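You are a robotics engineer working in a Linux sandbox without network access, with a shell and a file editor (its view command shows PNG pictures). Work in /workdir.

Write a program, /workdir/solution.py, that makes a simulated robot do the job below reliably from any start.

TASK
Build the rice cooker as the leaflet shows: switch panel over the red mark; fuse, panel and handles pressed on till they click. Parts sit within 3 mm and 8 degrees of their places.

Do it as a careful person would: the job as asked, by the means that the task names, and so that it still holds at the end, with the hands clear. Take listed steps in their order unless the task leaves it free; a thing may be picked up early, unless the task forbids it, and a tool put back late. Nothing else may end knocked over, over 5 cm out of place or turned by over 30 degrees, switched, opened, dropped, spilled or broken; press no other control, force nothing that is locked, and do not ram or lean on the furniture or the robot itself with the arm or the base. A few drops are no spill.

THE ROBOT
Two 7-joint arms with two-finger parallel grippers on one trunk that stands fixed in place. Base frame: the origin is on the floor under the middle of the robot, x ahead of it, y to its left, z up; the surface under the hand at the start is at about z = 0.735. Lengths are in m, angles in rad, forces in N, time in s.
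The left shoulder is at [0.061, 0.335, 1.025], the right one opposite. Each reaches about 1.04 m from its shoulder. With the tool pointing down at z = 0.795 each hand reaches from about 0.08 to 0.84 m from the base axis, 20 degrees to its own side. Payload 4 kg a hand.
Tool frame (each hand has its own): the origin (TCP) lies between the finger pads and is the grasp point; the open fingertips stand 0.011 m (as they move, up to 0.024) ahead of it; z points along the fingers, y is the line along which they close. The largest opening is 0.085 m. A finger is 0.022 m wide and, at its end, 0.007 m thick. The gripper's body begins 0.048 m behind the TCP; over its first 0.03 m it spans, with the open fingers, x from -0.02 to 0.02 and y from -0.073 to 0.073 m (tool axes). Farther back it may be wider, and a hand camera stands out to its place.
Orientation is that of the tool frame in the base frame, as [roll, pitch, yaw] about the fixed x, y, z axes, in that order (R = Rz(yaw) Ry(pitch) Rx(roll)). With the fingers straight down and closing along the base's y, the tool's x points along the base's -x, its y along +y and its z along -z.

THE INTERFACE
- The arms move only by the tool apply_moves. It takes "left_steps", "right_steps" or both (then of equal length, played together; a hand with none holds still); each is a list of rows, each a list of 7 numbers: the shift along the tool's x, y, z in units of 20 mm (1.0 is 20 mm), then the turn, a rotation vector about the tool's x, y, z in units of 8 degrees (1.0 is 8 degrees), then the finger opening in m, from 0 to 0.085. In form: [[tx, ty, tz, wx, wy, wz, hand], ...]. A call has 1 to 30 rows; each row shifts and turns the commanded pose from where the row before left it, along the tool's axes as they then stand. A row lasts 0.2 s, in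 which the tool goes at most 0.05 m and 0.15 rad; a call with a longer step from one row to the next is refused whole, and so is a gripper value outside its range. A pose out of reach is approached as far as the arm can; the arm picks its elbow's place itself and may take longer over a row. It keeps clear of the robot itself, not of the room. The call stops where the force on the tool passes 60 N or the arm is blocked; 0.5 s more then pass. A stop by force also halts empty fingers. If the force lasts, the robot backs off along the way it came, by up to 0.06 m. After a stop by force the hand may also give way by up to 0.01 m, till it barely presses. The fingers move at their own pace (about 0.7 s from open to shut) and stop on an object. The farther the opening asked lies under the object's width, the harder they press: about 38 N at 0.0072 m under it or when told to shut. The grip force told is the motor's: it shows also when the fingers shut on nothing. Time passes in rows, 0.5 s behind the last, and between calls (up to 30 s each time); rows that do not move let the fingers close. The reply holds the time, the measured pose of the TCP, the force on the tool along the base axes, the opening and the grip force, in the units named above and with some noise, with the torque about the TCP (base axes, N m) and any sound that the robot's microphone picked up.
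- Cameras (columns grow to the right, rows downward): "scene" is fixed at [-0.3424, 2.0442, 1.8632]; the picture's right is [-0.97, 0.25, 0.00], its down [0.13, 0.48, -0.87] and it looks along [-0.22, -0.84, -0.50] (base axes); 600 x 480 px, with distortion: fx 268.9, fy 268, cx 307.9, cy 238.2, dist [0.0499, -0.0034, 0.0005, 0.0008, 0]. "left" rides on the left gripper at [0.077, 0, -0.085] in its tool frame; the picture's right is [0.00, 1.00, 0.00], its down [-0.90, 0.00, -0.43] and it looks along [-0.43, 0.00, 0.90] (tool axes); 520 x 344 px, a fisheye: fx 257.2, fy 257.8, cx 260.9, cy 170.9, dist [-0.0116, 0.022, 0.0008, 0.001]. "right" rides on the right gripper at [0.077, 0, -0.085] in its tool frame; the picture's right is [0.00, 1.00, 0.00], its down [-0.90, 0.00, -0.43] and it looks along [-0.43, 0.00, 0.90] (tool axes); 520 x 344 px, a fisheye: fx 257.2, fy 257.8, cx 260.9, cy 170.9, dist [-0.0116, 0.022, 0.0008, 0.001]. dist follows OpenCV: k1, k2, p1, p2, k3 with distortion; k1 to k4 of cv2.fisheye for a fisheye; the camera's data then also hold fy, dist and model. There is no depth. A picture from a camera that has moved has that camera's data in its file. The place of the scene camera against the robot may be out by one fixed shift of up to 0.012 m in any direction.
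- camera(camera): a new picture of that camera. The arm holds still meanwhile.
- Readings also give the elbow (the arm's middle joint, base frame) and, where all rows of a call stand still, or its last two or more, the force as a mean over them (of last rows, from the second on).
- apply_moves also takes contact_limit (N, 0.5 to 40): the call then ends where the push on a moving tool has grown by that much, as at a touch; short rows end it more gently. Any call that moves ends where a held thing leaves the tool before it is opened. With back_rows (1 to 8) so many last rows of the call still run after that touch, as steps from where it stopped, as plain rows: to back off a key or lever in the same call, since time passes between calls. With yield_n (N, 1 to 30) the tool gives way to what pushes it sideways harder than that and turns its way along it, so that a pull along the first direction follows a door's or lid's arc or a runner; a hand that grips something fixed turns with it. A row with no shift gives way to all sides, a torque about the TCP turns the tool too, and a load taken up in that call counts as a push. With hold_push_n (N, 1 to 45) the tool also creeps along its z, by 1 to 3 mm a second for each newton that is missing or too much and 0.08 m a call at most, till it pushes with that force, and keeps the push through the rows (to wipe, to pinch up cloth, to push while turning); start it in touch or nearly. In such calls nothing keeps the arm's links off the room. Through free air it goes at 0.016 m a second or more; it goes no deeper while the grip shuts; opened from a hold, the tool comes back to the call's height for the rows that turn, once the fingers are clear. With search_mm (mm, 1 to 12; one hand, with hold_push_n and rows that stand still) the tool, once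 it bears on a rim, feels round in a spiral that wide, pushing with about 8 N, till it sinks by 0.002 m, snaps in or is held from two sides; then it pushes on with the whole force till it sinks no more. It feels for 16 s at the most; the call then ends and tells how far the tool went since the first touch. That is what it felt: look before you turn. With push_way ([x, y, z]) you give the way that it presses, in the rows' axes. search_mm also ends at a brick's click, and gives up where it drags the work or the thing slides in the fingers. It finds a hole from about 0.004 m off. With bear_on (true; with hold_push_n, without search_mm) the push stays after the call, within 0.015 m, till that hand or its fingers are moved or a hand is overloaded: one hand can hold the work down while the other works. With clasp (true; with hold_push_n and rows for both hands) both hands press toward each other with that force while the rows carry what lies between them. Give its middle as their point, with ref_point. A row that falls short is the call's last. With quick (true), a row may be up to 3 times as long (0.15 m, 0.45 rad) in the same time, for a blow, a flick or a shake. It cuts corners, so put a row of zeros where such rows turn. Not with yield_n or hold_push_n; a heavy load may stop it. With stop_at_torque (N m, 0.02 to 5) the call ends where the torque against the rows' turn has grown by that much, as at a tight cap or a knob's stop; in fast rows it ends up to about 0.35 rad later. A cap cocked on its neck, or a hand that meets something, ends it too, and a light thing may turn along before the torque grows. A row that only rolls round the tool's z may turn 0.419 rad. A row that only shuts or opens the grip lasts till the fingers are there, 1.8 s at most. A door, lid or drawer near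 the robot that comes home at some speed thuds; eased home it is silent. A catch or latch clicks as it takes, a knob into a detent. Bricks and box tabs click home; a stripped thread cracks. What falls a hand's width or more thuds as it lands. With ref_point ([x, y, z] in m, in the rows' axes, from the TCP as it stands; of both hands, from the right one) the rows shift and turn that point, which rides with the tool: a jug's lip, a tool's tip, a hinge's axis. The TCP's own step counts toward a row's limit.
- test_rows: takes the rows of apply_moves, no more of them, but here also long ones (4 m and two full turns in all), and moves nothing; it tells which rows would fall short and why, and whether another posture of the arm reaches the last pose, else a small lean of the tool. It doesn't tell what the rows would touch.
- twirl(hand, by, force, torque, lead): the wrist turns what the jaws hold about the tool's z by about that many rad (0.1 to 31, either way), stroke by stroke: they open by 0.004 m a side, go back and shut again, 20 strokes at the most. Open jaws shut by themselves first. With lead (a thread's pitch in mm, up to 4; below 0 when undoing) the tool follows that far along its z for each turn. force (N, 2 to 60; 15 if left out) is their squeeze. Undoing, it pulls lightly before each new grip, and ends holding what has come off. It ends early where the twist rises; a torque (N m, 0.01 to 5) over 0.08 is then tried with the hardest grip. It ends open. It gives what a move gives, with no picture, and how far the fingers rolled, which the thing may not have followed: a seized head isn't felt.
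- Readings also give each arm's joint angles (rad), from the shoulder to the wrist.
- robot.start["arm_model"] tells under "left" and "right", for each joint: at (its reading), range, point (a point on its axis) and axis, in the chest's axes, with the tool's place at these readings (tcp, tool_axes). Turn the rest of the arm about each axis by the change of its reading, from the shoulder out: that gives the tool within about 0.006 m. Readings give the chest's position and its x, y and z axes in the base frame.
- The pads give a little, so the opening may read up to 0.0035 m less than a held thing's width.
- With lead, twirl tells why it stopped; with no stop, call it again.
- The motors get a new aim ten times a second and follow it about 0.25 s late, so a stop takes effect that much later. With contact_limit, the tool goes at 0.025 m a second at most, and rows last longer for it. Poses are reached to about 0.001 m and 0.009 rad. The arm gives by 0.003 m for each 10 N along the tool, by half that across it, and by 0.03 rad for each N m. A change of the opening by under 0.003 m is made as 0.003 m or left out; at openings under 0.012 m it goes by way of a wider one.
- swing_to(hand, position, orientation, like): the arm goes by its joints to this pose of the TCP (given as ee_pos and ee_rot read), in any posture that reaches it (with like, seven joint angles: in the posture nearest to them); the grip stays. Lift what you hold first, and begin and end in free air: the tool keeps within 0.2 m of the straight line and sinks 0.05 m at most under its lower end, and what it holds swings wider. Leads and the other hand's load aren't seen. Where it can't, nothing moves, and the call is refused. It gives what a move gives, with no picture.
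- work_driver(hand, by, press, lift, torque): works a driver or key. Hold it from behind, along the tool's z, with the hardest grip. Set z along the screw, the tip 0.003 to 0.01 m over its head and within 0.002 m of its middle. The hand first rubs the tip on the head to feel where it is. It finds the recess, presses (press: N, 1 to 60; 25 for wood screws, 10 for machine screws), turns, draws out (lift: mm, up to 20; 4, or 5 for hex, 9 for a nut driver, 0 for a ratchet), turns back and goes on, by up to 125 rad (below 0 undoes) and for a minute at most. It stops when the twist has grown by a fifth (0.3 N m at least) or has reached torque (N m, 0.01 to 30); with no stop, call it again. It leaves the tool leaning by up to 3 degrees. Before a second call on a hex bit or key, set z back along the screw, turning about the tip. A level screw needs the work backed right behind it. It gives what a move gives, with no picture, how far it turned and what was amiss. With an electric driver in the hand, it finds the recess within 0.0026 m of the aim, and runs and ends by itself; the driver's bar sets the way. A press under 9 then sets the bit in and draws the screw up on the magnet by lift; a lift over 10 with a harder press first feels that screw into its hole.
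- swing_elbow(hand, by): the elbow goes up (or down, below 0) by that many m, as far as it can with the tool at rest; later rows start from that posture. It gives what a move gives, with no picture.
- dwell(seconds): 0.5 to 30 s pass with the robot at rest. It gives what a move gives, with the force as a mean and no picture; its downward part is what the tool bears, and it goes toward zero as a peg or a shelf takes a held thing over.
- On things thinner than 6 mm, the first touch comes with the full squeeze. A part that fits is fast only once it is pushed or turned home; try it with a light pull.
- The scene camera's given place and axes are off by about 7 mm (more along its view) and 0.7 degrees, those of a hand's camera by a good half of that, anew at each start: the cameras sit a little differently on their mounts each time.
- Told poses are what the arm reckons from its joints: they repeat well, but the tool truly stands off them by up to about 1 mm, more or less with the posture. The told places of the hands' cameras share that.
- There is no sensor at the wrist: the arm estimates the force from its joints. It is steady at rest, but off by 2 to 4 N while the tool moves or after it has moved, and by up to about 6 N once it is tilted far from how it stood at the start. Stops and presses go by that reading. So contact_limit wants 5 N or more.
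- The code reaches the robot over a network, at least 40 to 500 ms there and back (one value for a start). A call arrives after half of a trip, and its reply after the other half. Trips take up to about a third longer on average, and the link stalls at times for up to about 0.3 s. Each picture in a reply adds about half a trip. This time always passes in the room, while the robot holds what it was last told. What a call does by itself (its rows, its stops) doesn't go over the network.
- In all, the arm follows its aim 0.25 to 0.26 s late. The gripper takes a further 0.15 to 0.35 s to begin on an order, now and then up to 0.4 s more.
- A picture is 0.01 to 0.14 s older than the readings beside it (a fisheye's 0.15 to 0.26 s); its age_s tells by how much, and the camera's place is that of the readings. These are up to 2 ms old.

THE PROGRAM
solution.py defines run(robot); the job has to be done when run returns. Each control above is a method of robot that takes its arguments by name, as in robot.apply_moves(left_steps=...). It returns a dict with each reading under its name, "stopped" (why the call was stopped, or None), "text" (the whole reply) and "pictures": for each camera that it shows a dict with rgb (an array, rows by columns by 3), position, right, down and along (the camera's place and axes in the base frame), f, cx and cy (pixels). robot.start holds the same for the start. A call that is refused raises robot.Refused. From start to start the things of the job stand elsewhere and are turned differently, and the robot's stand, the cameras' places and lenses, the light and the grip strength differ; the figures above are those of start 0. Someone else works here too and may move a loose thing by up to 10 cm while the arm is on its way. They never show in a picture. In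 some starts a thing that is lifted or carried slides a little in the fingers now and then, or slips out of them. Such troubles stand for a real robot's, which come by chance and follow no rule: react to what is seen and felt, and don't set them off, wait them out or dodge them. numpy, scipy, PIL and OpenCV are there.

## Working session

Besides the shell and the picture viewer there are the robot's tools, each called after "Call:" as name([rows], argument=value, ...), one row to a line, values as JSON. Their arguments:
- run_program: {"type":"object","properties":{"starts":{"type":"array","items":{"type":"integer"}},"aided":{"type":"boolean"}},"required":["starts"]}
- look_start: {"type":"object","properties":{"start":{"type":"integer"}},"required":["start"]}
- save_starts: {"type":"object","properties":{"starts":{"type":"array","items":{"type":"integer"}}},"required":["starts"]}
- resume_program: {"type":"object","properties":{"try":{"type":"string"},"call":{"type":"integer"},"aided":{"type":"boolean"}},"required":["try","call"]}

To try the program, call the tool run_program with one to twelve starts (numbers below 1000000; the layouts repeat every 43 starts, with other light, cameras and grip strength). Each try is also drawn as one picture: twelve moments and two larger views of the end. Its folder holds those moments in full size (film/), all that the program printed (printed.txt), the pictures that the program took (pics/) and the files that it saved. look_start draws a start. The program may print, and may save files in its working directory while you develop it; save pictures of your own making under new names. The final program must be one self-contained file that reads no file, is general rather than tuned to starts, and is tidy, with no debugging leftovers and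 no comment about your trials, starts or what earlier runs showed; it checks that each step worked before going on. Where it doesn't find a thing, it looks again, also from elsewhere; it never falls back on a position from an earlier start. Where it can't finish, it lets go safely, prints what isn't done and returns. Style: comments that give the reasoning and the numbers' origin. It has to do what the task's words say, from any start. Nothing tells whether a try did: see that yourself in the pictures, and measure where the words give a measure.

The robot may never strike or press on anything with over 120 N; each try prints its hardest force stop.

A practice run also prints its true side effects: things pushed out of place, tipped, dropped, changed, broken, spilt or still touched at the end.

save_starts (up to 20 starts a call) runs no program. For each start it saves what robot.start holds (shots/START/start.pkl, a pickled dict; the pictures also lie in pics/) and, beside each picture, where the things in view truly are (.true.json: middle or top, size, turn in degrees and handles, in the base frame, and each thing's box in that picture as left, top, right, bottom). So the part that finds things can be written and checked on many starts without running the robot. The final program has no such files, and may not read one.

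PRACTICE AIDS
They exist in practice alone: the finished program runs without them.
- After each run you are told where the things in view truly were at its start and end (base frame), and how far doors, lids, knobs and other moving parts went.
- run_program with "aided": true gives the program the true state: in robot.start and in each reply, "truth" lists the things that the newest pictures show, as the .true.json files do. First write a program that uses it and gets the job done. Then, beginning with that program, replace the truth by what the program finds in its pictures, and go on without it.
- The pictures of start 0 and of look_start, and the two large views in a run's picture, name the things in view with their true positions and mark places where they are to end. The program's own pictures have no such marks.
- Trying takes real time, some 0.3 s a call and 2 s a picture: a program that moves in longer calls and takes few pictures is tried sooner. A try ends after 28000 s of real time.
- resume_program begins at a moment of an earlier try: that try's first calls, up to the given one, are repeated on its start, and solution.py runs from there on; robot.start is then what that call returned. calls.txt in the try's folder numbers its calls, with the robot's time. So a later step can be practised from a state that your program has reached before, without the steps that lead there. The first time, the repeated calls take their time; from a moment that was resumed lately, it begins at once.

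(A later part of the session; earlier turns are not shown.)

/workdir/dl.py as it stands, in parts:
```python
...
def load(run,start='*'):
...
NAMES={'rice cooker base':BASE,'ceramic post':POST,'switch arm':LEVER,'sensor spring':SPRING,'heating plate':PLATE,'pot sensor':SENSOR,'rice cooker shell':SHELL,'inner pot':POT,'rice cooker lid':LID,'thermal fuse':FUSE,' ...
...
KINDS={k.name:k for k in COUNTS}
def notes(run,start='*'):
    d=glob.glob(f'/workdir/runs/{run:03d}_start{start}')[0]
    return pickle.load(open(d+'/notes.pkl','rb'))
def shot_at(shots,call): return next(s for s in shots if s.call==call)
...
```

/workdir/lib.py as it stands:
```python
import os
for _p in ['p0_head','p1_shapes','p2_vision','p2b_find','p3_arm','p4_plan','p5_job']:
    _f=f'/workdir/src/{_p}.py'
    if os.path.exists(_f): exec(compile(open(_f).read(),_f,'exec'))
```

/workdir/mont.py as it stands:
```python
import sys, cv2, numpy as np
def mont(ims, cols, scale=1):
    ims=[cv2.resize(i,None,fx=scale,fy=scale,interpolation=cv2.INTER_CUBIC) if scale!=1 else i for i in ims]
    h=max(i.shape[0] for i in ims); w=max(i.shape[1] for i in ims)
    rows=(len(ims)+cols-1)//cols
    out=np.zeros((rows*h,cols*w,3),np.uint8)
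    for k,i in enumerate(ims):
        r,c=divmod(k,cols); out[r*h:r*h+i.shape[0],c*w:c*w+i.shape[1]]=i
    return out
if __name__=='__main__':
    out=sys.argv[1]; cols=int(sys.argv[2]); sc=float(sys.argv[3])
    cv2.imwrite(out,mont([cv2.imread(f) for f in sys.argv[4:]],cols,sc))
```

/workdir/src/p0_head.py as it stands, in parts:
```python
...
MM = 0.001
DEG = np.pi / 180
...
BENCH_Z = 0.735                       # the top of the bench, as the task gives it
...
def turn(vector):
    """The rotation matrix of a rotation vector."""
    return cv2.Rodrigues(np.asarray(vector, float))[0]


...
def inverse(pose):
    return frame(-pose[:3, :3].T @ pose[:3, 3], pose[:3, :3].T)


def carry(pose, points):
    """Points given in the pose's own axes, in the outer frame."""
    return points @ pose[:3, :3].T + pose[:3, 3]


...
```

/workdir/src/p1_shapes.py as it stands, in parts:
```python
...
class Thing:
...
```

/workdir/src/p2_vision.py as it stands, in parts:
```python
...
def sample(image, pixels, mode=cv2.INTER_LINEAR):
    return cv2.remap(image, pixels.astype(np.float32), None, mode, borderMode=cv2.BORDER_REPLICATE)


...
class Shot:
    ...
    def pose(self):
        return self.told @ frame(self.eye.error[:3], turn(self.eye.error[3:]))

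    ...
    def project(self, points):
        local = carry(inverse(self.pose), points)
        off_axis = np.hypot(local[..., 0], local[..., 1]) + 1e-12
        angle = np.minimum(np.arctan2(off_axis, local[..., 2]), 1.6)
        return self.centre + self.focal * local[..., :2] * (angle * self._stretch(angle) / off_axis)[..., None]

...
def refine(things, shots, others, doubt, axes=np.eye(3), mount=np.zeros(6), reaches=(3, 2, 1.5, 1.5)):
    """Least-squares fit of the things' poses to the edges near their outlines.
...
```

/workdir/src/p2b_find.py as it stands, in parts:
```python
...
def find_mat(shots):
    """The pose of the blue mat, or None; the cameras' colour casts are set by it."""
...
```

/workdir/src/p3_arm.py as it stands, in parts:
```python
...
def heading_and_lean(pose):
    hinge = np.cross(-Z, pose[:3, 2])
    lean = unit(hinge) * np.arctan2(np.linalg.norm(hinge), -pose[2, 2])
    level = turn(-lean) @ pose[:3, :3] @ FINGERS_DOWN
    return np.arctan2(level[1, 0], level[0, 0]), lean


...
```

View /workdir/v/a.png

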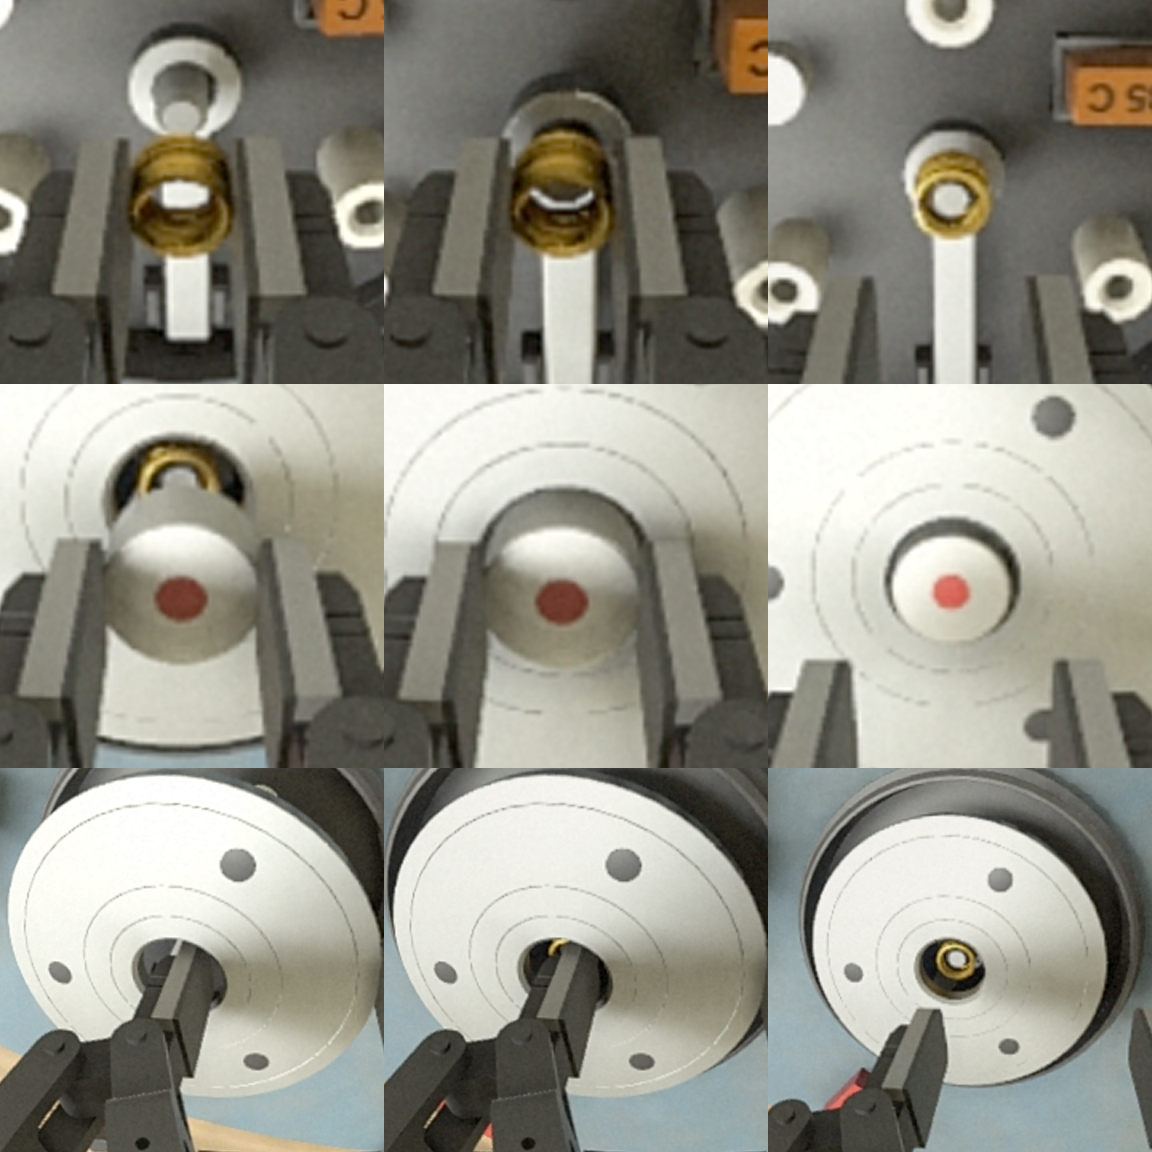

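```bash
cd /workdir && cat > t3.py <<'EOF'
from dl import *
import sys
run=int(sys.argv[1]) if len(sys.argv)>1 else 11
L,S=load(run);N=notes(run)
find_mat(S[:2])
for x in N: shot_at(S,x[0]).eye.error=x[5]
def true_c(s,th):
    c=carry(th.pose,(th.kind.low+th.kind.high)/2)
    t=min((t for t in s.truth if NAMES.get(t['name']) is th.kind),key=lambda t:np.linalg.norm(t['centre']-c))
    return (t['centre']-c)/MM
Zs={'base':BENCH_Z,'heating plate':BENCH_Z+.020,'shell':BENCH_Z+.016}
res=[]
for i,n in enumerate(N):
    if n[1]!='host' or n[0]>300: continue
    ld,lift,pick=N[i-1],N[i-2],N[i-3]
    s=shot_at(S,n[0]);sl=shot_at(S,lift[0])
    hold0=inverse(sl.tool)@lift[4]
    others=[Thing(KINDS[a],b) for a,b in n[6] if not np.allclose(b,ld[3])]
    kind=KINDS[ld[2]]
    row=[]
    old_l,old_h=Thing(kind,ld[3]),Thing(KINDS[n[2]],n[3])
    ax=turn(heading_and_lean(s.tool)[0]*Z)
    row.append((true_c(s,old_l)-true_c(s,old_h))@ax)
    host=Thing(KINDS[n[2]],n[4].copy()); host.pose[2,3]=Zs[n[2]]
    th=Thing(kind,s.tool@hold0)
    row.append((true_c(s,th)-true_c(s,host))@ax)
    f1=refine([th],[s],others+[host],np.r_[1.5*MM,1*MM,0,0.5*DEG,1*DEG,1*DEG],ax,reaches=(5,4,3,2,1.5))
    f2=refine([host],[s],others+[th],np.r_[2*MM,2*MM,0,0,0,1*DEG],reaches=(5,4,3,2,1.5))
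    row.append((true_c(s,th)-true_c(s,host))@ax)
    print(n[0],f"{kind.name:14s}",s.side[0],*[np.round(r[:2],1) for r in row],'load',np.round(true_c(s,th)@ax,1),'host',np.round(true_c(s,host)@ax,1),f"{f1.share:.2f} {f2.share:.2f}")
    res.append([r[:2] for r in row])
print(np.sqrt((np.array(res)**2).mean(0)),np.mean(res,0))
EOF
python t3.py
```

```text
32 ceramic post   r [-0.8 -0.7] [-0.9 -1. ] [-1.1 -0.3] load [-2.3  0.3  0.2] host [-1.3  0.6  0. ] 0.67 0.83
51 ceramic post   l [0.2 1.3] [0.9 0.4] [-0.2  1.6] load [ 0.4 -0.1  0.8] host [ 0.6 -1.7  0. ] 0.68 0.85
71 ceramic post   r [-0. -1.] [-0.7 -1.3] [-0.5 -1.2] load [-2.5  0.7  1. ] host [-1.9  1.9  0. ] 0.79 0.83
120 thermal fuse   r [-1.6 -0.7] [ 0.1 -0.6] [-1.1 -0.5] load [-2.9  0.3  0.7] host [-1.8  0.8  0. ] 0.92 0.79
142 switch arm     r [-0.2 -0.7] [ 0.  -1.3] [-0.4 -0.8] load [0.5 0.3 0.3] host [0.8 1.1 0. ] 0.80 0.77
159 sensor spring  r [-2.6 -0.7] [-1.5 -0.6] [-1.9 -0.8] load [-1.5  0.3  0.9] host [0.4 1.2 0. ] 0.76 0.67
178 heating plate  r [-0.8 -0.6] [-0.5 -1.5] [-0.8 -0.3] load [-0.5  0.1  1. ] host [0.2 0.3 0. ] 0.64 0.70
196 pot sensor     r [0.1 0.5] [0.6 0.7] [-0.2  0.6] load [-0.7  0.4  1.1] host [-0.5 -0.2 -0.5] 0.69 0.83
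215 shell          l [-0.7 -1.4] [ 1.3 -1. ] [0.9 0.9] load [ 1.5 -0.6 -0. ] host [ 0.5 -1.5  0. ] 0.78 0.62
234 side handle    r [-0.   0.1] [-1.1 -0.6] [-1.7 -0. ] load [-3.1  0.4  0.2] host [-1.3  0.4 -0. ] 0.59 0.76
256 side handle    l [-0.4 -0.4] [-2.4 -0.2] [-0.7 -0.3] load [ 0.7 -0.   0.9] host [ 1.4  0.2 -0. ] 0.73 0.67
294 switch panel   l [-2.2  0.1] [-0.2 -2.5] [-2.4  0.1] load [-1.7 -1.1  0.8] host [ 0.7 -1.2 -0. ] 0.73 0.62
[[1.157  0.7751]
 [1.0836 1.1364]
 [1.1852 0.7664]] [[-0.7452 -0.3431]
 [-0.3692 -0.791 ]
 [-0.8275 -0.076 ]]
```

```bash
cd /workdir && cat > raw.py <<'EOF'
import numpy as np
from scipy.spatial.transform import Rotation
def show(tag,r,h):
    t=[(x['name'][-6:],x['centre'],x['tilt'],x['yaw']) for x in r.get('truth',[]) if any(k in x['name'] for k in WATCH)]
    extra=[l for l in r['text'].split('\n') if not l.startswith(('left','right','chest','time'))]
    print(tag,r.get('time_s'),r.get(h+'_ee_pos'),r.get(h+'_ft_force'),t,[e[:230] for e in extra if 'changed by as much' not in e])
EOF
cat raw.py > solution.py; cat >> solution.py <<'EOF'
WATCH=('fuse','base')
def run(robot):
    h='right';g=0.004
    row=lambda x=0,y=0,z=0:[x/20,y/20,z/20,0,0,0,g]
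    show('cam',robot.camera(camera=h),h)
    show('down',robot.apply_moves(right_steps=[row(z=3)]*4+[row(z=1)]*14,contact_limit=6),h)
    show('search',robot.apply_moves(right_steps=[row()]*2,hold_push_n=12,search_mm=3),h)
    for f in (8,12,16,20,25,30):
        show(f'push {f}',robot.apply_moves(right_steps=[row()]*8,hold_push_n=f),h)
    g=0.018
    show('open',robot.apply_moves(right_steps=[row()]*2),h)
    show('up',robot.apply_moves(right_steps=[row(z=-10)]*4),h)
EOF
sed -n 119,123p runs/011_start0/calls.txt; sed -n 158,162p runs/011_start0/calls.txt
```

```text
119 230.5 s apply_moves
120 230.8 s camera
121 232.4 s apply_moves
122 234.9 s apply_moves
123 235.3 s camera
158 289.9 s apply_moves
159 290.2 s camera
160 291.8 s apply_moves
161 294.2 s apply_moves
162 294.5 s camera
```

Call:
resume_program(try="011_start0", call=121, aided=true)

```text
start 0: the program ran to its end; ended at 272 s after 11 calls; force stops 0; side effects: none; picture: runs/013_start0/film.png
truly, at the start (base frame, m): rice cooker base middle [0.624, -0.098, 0.748], turned -98.0 degrees; ceramic post middle [0.381, 0.036, 0.746], turned 8.0 degrees; ceramic post middle [0.437, 0.021, 0.746], turned 138.0 degrees; ceramic post middle [0.517, -0.238, 0.746], turned 51.0 degrees; switch arm middle [0.391, -0.163, 0.739], turned -162.0 degrees; sensor spring middle [0.651, -0.224, 0.741], turned 68.0 degrees; heating plate middle [0.386, 0.161, 0.745], turned -135.0 degrees; pot sensor middle [0.754, -0.191, 0.743], turned -153.0 degrees; rice cooker shell middle [0.608, 0.115, 0.785], turned -89.0 degrees; inner pot middle [0.715, -0.36, 0.78], turned -90.0 degrees; rice cooker lid middle [0.464, -0.358, 0.756], turned -97.0 degrees; thermal fuse middle [0.753, -0.069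, 0.741], turned 67.0 degrees; switch panel middle [0.482, -0.07, 0.743], turned -115.0 degrees; side handle middle [0.373, -0.073, 0.744], turned -145.0 degrees; side handle middle [0.595, -0.263, 0.744], turned -42.0 degrees; steel thumb nut middle [0.535, 0.313, 0.741], turned -90.0 degrees
truly, at the end (base frame, m): rice cooker base middle [0.623, -0.096, 0.748], turned -98.0 degrees; ceramic post middle [0.598, -0.129, 0.754], turned 15.0 degrees; ceramic post middle [0.608, -0.057, 0.754], turned 144.0 degrees; ceramic post middle [0.665, -0.102, 0.754], turned 43.0 degrees; switch arm middle [0.391, -0.163, 0.739], turned -162.0 degrees; sensor spring middle [0.651, -0.224, 0.741], turned 68.0 degrees; heating plate middle [0.386, 0.161, 0.745], turned -135.0 degrees; pot sensor middle [0.754, -0.191, 0.743], turned -153.0 degrees; rice cooker shell middle [0.608, 0.115, 0.785], turned -89.0 degrees; inner pot middle [0.715, -0.36, 0.78], turned -90.0 degrees; rice cooker lid middle [0.464, -0.358, 0.756], turned -97.0 degrees; thermal fuse middle [0.64, -0.137, 0.751], turned 83.0 degrees; switch panel middle [0.482, -0.07, 0.743], turned -115.0 degrees; side handle middle [0.373, -0.073, 0.744], turned -145.0 degrees; side handle middle [0.595, -0.263, 0.744], turned -42.0 degrees; rice cooker leaflet middle [0.896, -0.105, 0.868], turned -90.0 degrees
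cam None None None [('r base', [0.624, -0.098, 0.748], 0, -98.0), ('l fuse', [0.642, -0.14, 0.774], 1, 82.0)] ['taken']
down 236.3 [0.6422, -0.1386, 0.7803] [-0.4, -1.4, 3.2] [('r base', [0.624, -0.098, 0.748], 0, -98.0), ('l fuse', [0.642, -0.139, 0.756], 1, 82.0)] []
search 253.7 [0.6407, -0.1357, 0.7764] [-3.0, -1.4, 7.9] [('r base', [0.623, -0.096, 0.748], 0, -98.0), ('l fuse', [0.64, -0.137, 0.752], 1, 82.0)] ['the right tool went since the first touch: [-0.0016, 0.0025, -0.0038]']
push 8 256.2 [0.6408, -0.1357, 0.7764] [-2.8, -2.5, 7.3] [('r base', [0.623, -0.096, 0.748], 0, -98.0), ('l fuse', [0.64, -0.137, 0.752], 1, 83.0)] []
push 12 258.6 [0.6408, -0.1357, 0.7763] [-4.5, -3.2, 11.8] [('r base', [0.623, -0.096, 0.748], 0, -98.0), ('l fuse', [0.64, -0.137, 0.752], 1, 82.0)] []
push 16 261.0 [0.6409, -0.1357, 0.7762] [-6.5, -3.8, 16.4] [('r base', [0.623, -0.096, 0.748], 0, -98.0), ('l fuse', [0.64, -0.137, 0.752], 1, 82.0)] []
push 20 263.4 [0.6406, -0.1362, 0.7751] [-7.4, -3.9, 19.2] [('r base', [0.623, -0.096, 0.748], 0, -98.0), ('l fuse', [0.64, -0.137, 0.751], 1, 82.0)] ['heard: snap']
push 25 265.8 [0.6407, -0.1361, 0.7751] [-9.9, -4.7, 25.2] [('r base', [0.623, -0.096, 0.748], 0, -98.0), ('l fuse', [0.64, -0.137, 0.751], 0, 83.0)] []
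push 30 268.2 [0.6409, -0.136, 0.7748] [-11.7, -5.6, 29.6] [('r base', [0.623, -0.096, 0.748], 0, -98.0), ('l fuse', [0.64, -0.137, 0.751], 0, 83.0)] []
open 270.5 [0.6408, -0.1361, 0.7747] [1.2, -1.7, 0.0] [('r base', [0.623, -0.096, 0.748], 0, -98.0), ('l fuse', [0.64, -0.137, 0.751], 0, 83.0)] []
up 272.1 [0.6421, -0.1368, 0.7961] [-0.5, -1.6, -0.8] [('r base', [0.623, -0.096, 0.748], 0, -98.0), ('l fuse', [0.64, -0.137, 0.751], 0, 83.0)] []
```

```bash
cd /workdir && cat raw.py > solution.py; cat >> solution.py <<'EOF'
WATCH=('spring','base')
def run(robot):
    h='right';g=0.008
    row=lambda x=0,y=0,z=0:[x/20,y/20,z/20,0,0,0,g]
    show('cam',robot.camera(camera=h),h)
    show('down',robot.apply_moves(right_steps=[row(z=3)]*4+[row(z=1)]*24,contact_limit=6),h)
    show('search',robot.apply_moves(right_steps=[row()]*2,hold_push_n=8,search_mm=3),h)
    show('down',robot.apply_moves(right_steps=[row(z=1)]*10,contact_limit=6),h)
    show('search',robot.apply_moves(right_steps=[row()]*2,hold_push_n=8,search_mm=3),h)
    show('up',robot.apply_moves(right_steps=[row(z=-3)]*7+[row(y=2.5)]+[row()]*2),h)
    show('down',robot.apply_moves(right_steps=[row(z=1)]*24,contact_limit=6),h)
    show('search',robot.apply_moves(right_steps=[row()]*2,hold_push_n=8,search_mm=4),h)
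    show('down',robot.apply_moves(right_steps=[row(z=1)]*10,contact_limit=6),h)
    g=0.022
    show('open',robot.apply_moves(right_steps=[row()]*2),h)
    show('up',robot.apply_moves(right_steps=[row(z=-10)]*4),h)
EOF
```

```text
(no output)
```

Call:
resume_program(try="011_start0", call=160, aided=true)

```text
start 0: the program ran to its end; ended at 357 s after 11 calls; force stops 0; side effects: none; picture: runs/014_start0/film.png
truly, at the start (base frame, m): rice cooker base middle [0.624, -0.098, 0.748], turned -98.0 degrees; ceramic post middle [0.381, 0.036, 0.746], turned 8.0 degrees; ceramic post middle [0.437, 0.021, 0.746], turned 138.0 degrees; ceramic post middle [0.517, -0.238, 0.746], turned 51.0 degrees; switch arm middle [0.391, -0.163, 0.739], turned -162.0 degrees; sensor spring middle [0.651, -0.224, 0.741], turned 68.0 degrees; heating plate middle [0.386, 0.161, 0.745], turned -135.0 degrees; pot sensor middle [0.754, -0.191, 0.743], turned -153.0 degrees; rice cooker shell middle [0.608, 0.115, 0.785], turned -89.0 degrees; inner pot middle [0.715, -0.36, 0.78], turned -90.0 degrees; rice cooker lid middle [0.464, -0.358, 0.756], turned -97.0 degrees; thermal fuse middle [0.753, -0.069, 0.741], turned 67.0 degrees; switch panel middle [0.482, -0.07, 0.743], turned -115.0 degrees; side handle middle [0.373, -0.073, 0.744], turned -145.0 degrees; side handle middle [0.595, -0.263, 0.744], turned -42.0 degrees; steel thumb nut middle [0.535, 0.313, 0.741], turned -90.0 degrees
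truly, at the end (base frame, m): rice cooker base middle [0.616, -0.086, 0.748], turned -95.0 degrees; ceramic post middle [0.593, -0.121, 0.754], turned 18.0 degrees; ceramic post middle [0.599, -0.049, 0.754], turned 148.0 degrees; ceramic post middle [0.658, -0.09, 0.754], turned 46.0 degrees; switch arm middle [0.587, -0.084, 0.747], turned -95.0 degrees; sensor spring middle [0.616, -0.087, 0.757], turned 66.0 degrees; heating plate middle [0.386, 0.161, 0.745], turned -135.0 degrees; pot sensor middle [0.754, -0.191, 0.743], turned -153.0 degrees; rice cooker shell middle [0.608, 0.115, 0.785], turned -89.0 degrees; inner pot middle [0.715, -0.36, 0.78], turned -90.0 degrees; rice cooker lid middle [0.464, -0.358, 0.756], turned -97.0 degrees; thermal fuse middle [0.635, -0.126, 0.752], turned 85.0 degrees; switch panel middle [0.482, -0.07, 0.743], turned -115.0 degrees; side handle middle [0.373, -0.073, 0.744], turned -145.0 degrees; side handle middle [0.595, -0.263, 0.744], turned -42.0 degrees; rice cooker leaflet middle [0.896, -0.105, 0.868], turned -90.0 degrees
cam None None None [('r base', [0.624, -0.098, 0.748], 0, -98.0), ('spring', [0.626, -0.098, 0.781], 1, 75.0)] ['taken']
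down 296.9 [0.6255, -0.0972, 0.7784] [-0.2, -0.9, 1.5] [('r base', [0.624, -0.098, 0.748], 0, -98.0), ('spring', [0.626, -0.098, 0.757], 0, 75.0)] []
search 314.2 [0.6258, -0.097, 0.776] [2.1, -0.6, 5.0] [('r base', [0.626, -0.098, 0.748], 0, -98.0), ('spring', [0.626, -0.098, 0.757], 0, 66.0)] ['the right tool went since the first touch: [0.0002, -0.0001, -0.0024]']
down 316.1 [0.6262, -0.0973, 0.7759] [0.0, -0.8, 0.3] [('r base', [0.626, -0.098, 0.748], 0, -98.0), ('spring', [0.627, -0.098, 0.757], 0, 66.0)] []
search 326.9 [0.6222, -0.0894, 0.7757] [-1.2, -3.9, 6.9] [('r base', [0.623, -0.091, 0.748], 0, -96.0), ('spring', [0.623, -0.09, 0.757], 0, 65.0)] ['the right tool went since the first touch: [-0.0036, 0.0075, -0.0002]']
up 329.8 [0.6201, -0.0903, 0.7924] [-0.5, -0.7, -0.5] [('r base', [0.621, -0.09, 0.748], 0, -96.0), ('spring', [0.621, -0.091, 0.774], 0, 65.0)] []
down 334.7 [0.6203, -0.0899, 0.7758] [1.0, 0.0, 1.0] [('r base', [0.621, -0.09, 0.748], 0, -96.0), ('spring', [0.621, -0.091, 0.757], 0, 65.0)] []
search 352.1 [0.6154, -0.0859, 0.7757] [-1.8, 0.5, 8.6] [('r base', [0.616, -0.086, 0.748], 0, -95.0), ('spring', [0.616, -0.086, 0.757], 0, 66.0)] ['the right tool went since the first touch: [-0.0048, 0.0044, 0.0]']
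down 354.0 [0.6153, -0.0865, 0.7758] [-0.1, -0.9, 0.9] [('r base', [0.616, -0.086, 0.748], 0, -95.0), ('spring', [0.616, -0.087, 0.757], 0, 65.0)] []
open 355.4 [0.6141, -0.0879, 0.7753] [0.6, -1.3, 0.3] [('r base', [0.616, -0.086, 0.748], 0, -95.0), ('spring', [0.616, -0.087, 0.757], 0, 66.0)] []
up 357.0 [0.6132, -0.0879, 0.8153] [-1.0, -1.3, -2.4] [('r base', [0.616, -0.086, 0.748], 0, -95.0), ('spring', [0.616, -0.087, 0.757], 0, 66.0)] []
```

```bash
cd /workdir && cat > t2.py <<'EOF'
from dl import *
L,S=load(11);N=notes(11)
find_mat(S[:2])
for x in N: shot_at(S,x[0]).eye.error=x[5]
def face(call,tag,org,u,v,nu,nv):
    n=[x for x in N if x[0]==call and x[1]==tag][0];s=shot_at(S,call)
    a,b=np.meshgrid(np.arange(nu*10)/10,np.arange(nv*10)/10)
    P=(np.array(org)+a[...,None]*u+b[...,None]*v)*MM
    im=sample(s.rgb,s.project(carry(n[3],P)),cv2.INTER_CUBIC)[...,::-1].copy()
    for k in range(0,max(nu,nv),10): im[k*10:k*10+1,:20]=255; im[:20,k*10:k*10+1]=255
    return im
ims=[face(284,'pick',(-25,-8,60),X,-Z,50,62),face(284,'pick',(-25,8,60),X,-Z,50,62),face(110,'pick',(-15,8,16),X,-Y,30,16)]
cv2.imwrite('v/a.png',mont(ims,3))
EOF
python t2.py
```

```text
(no output)
```

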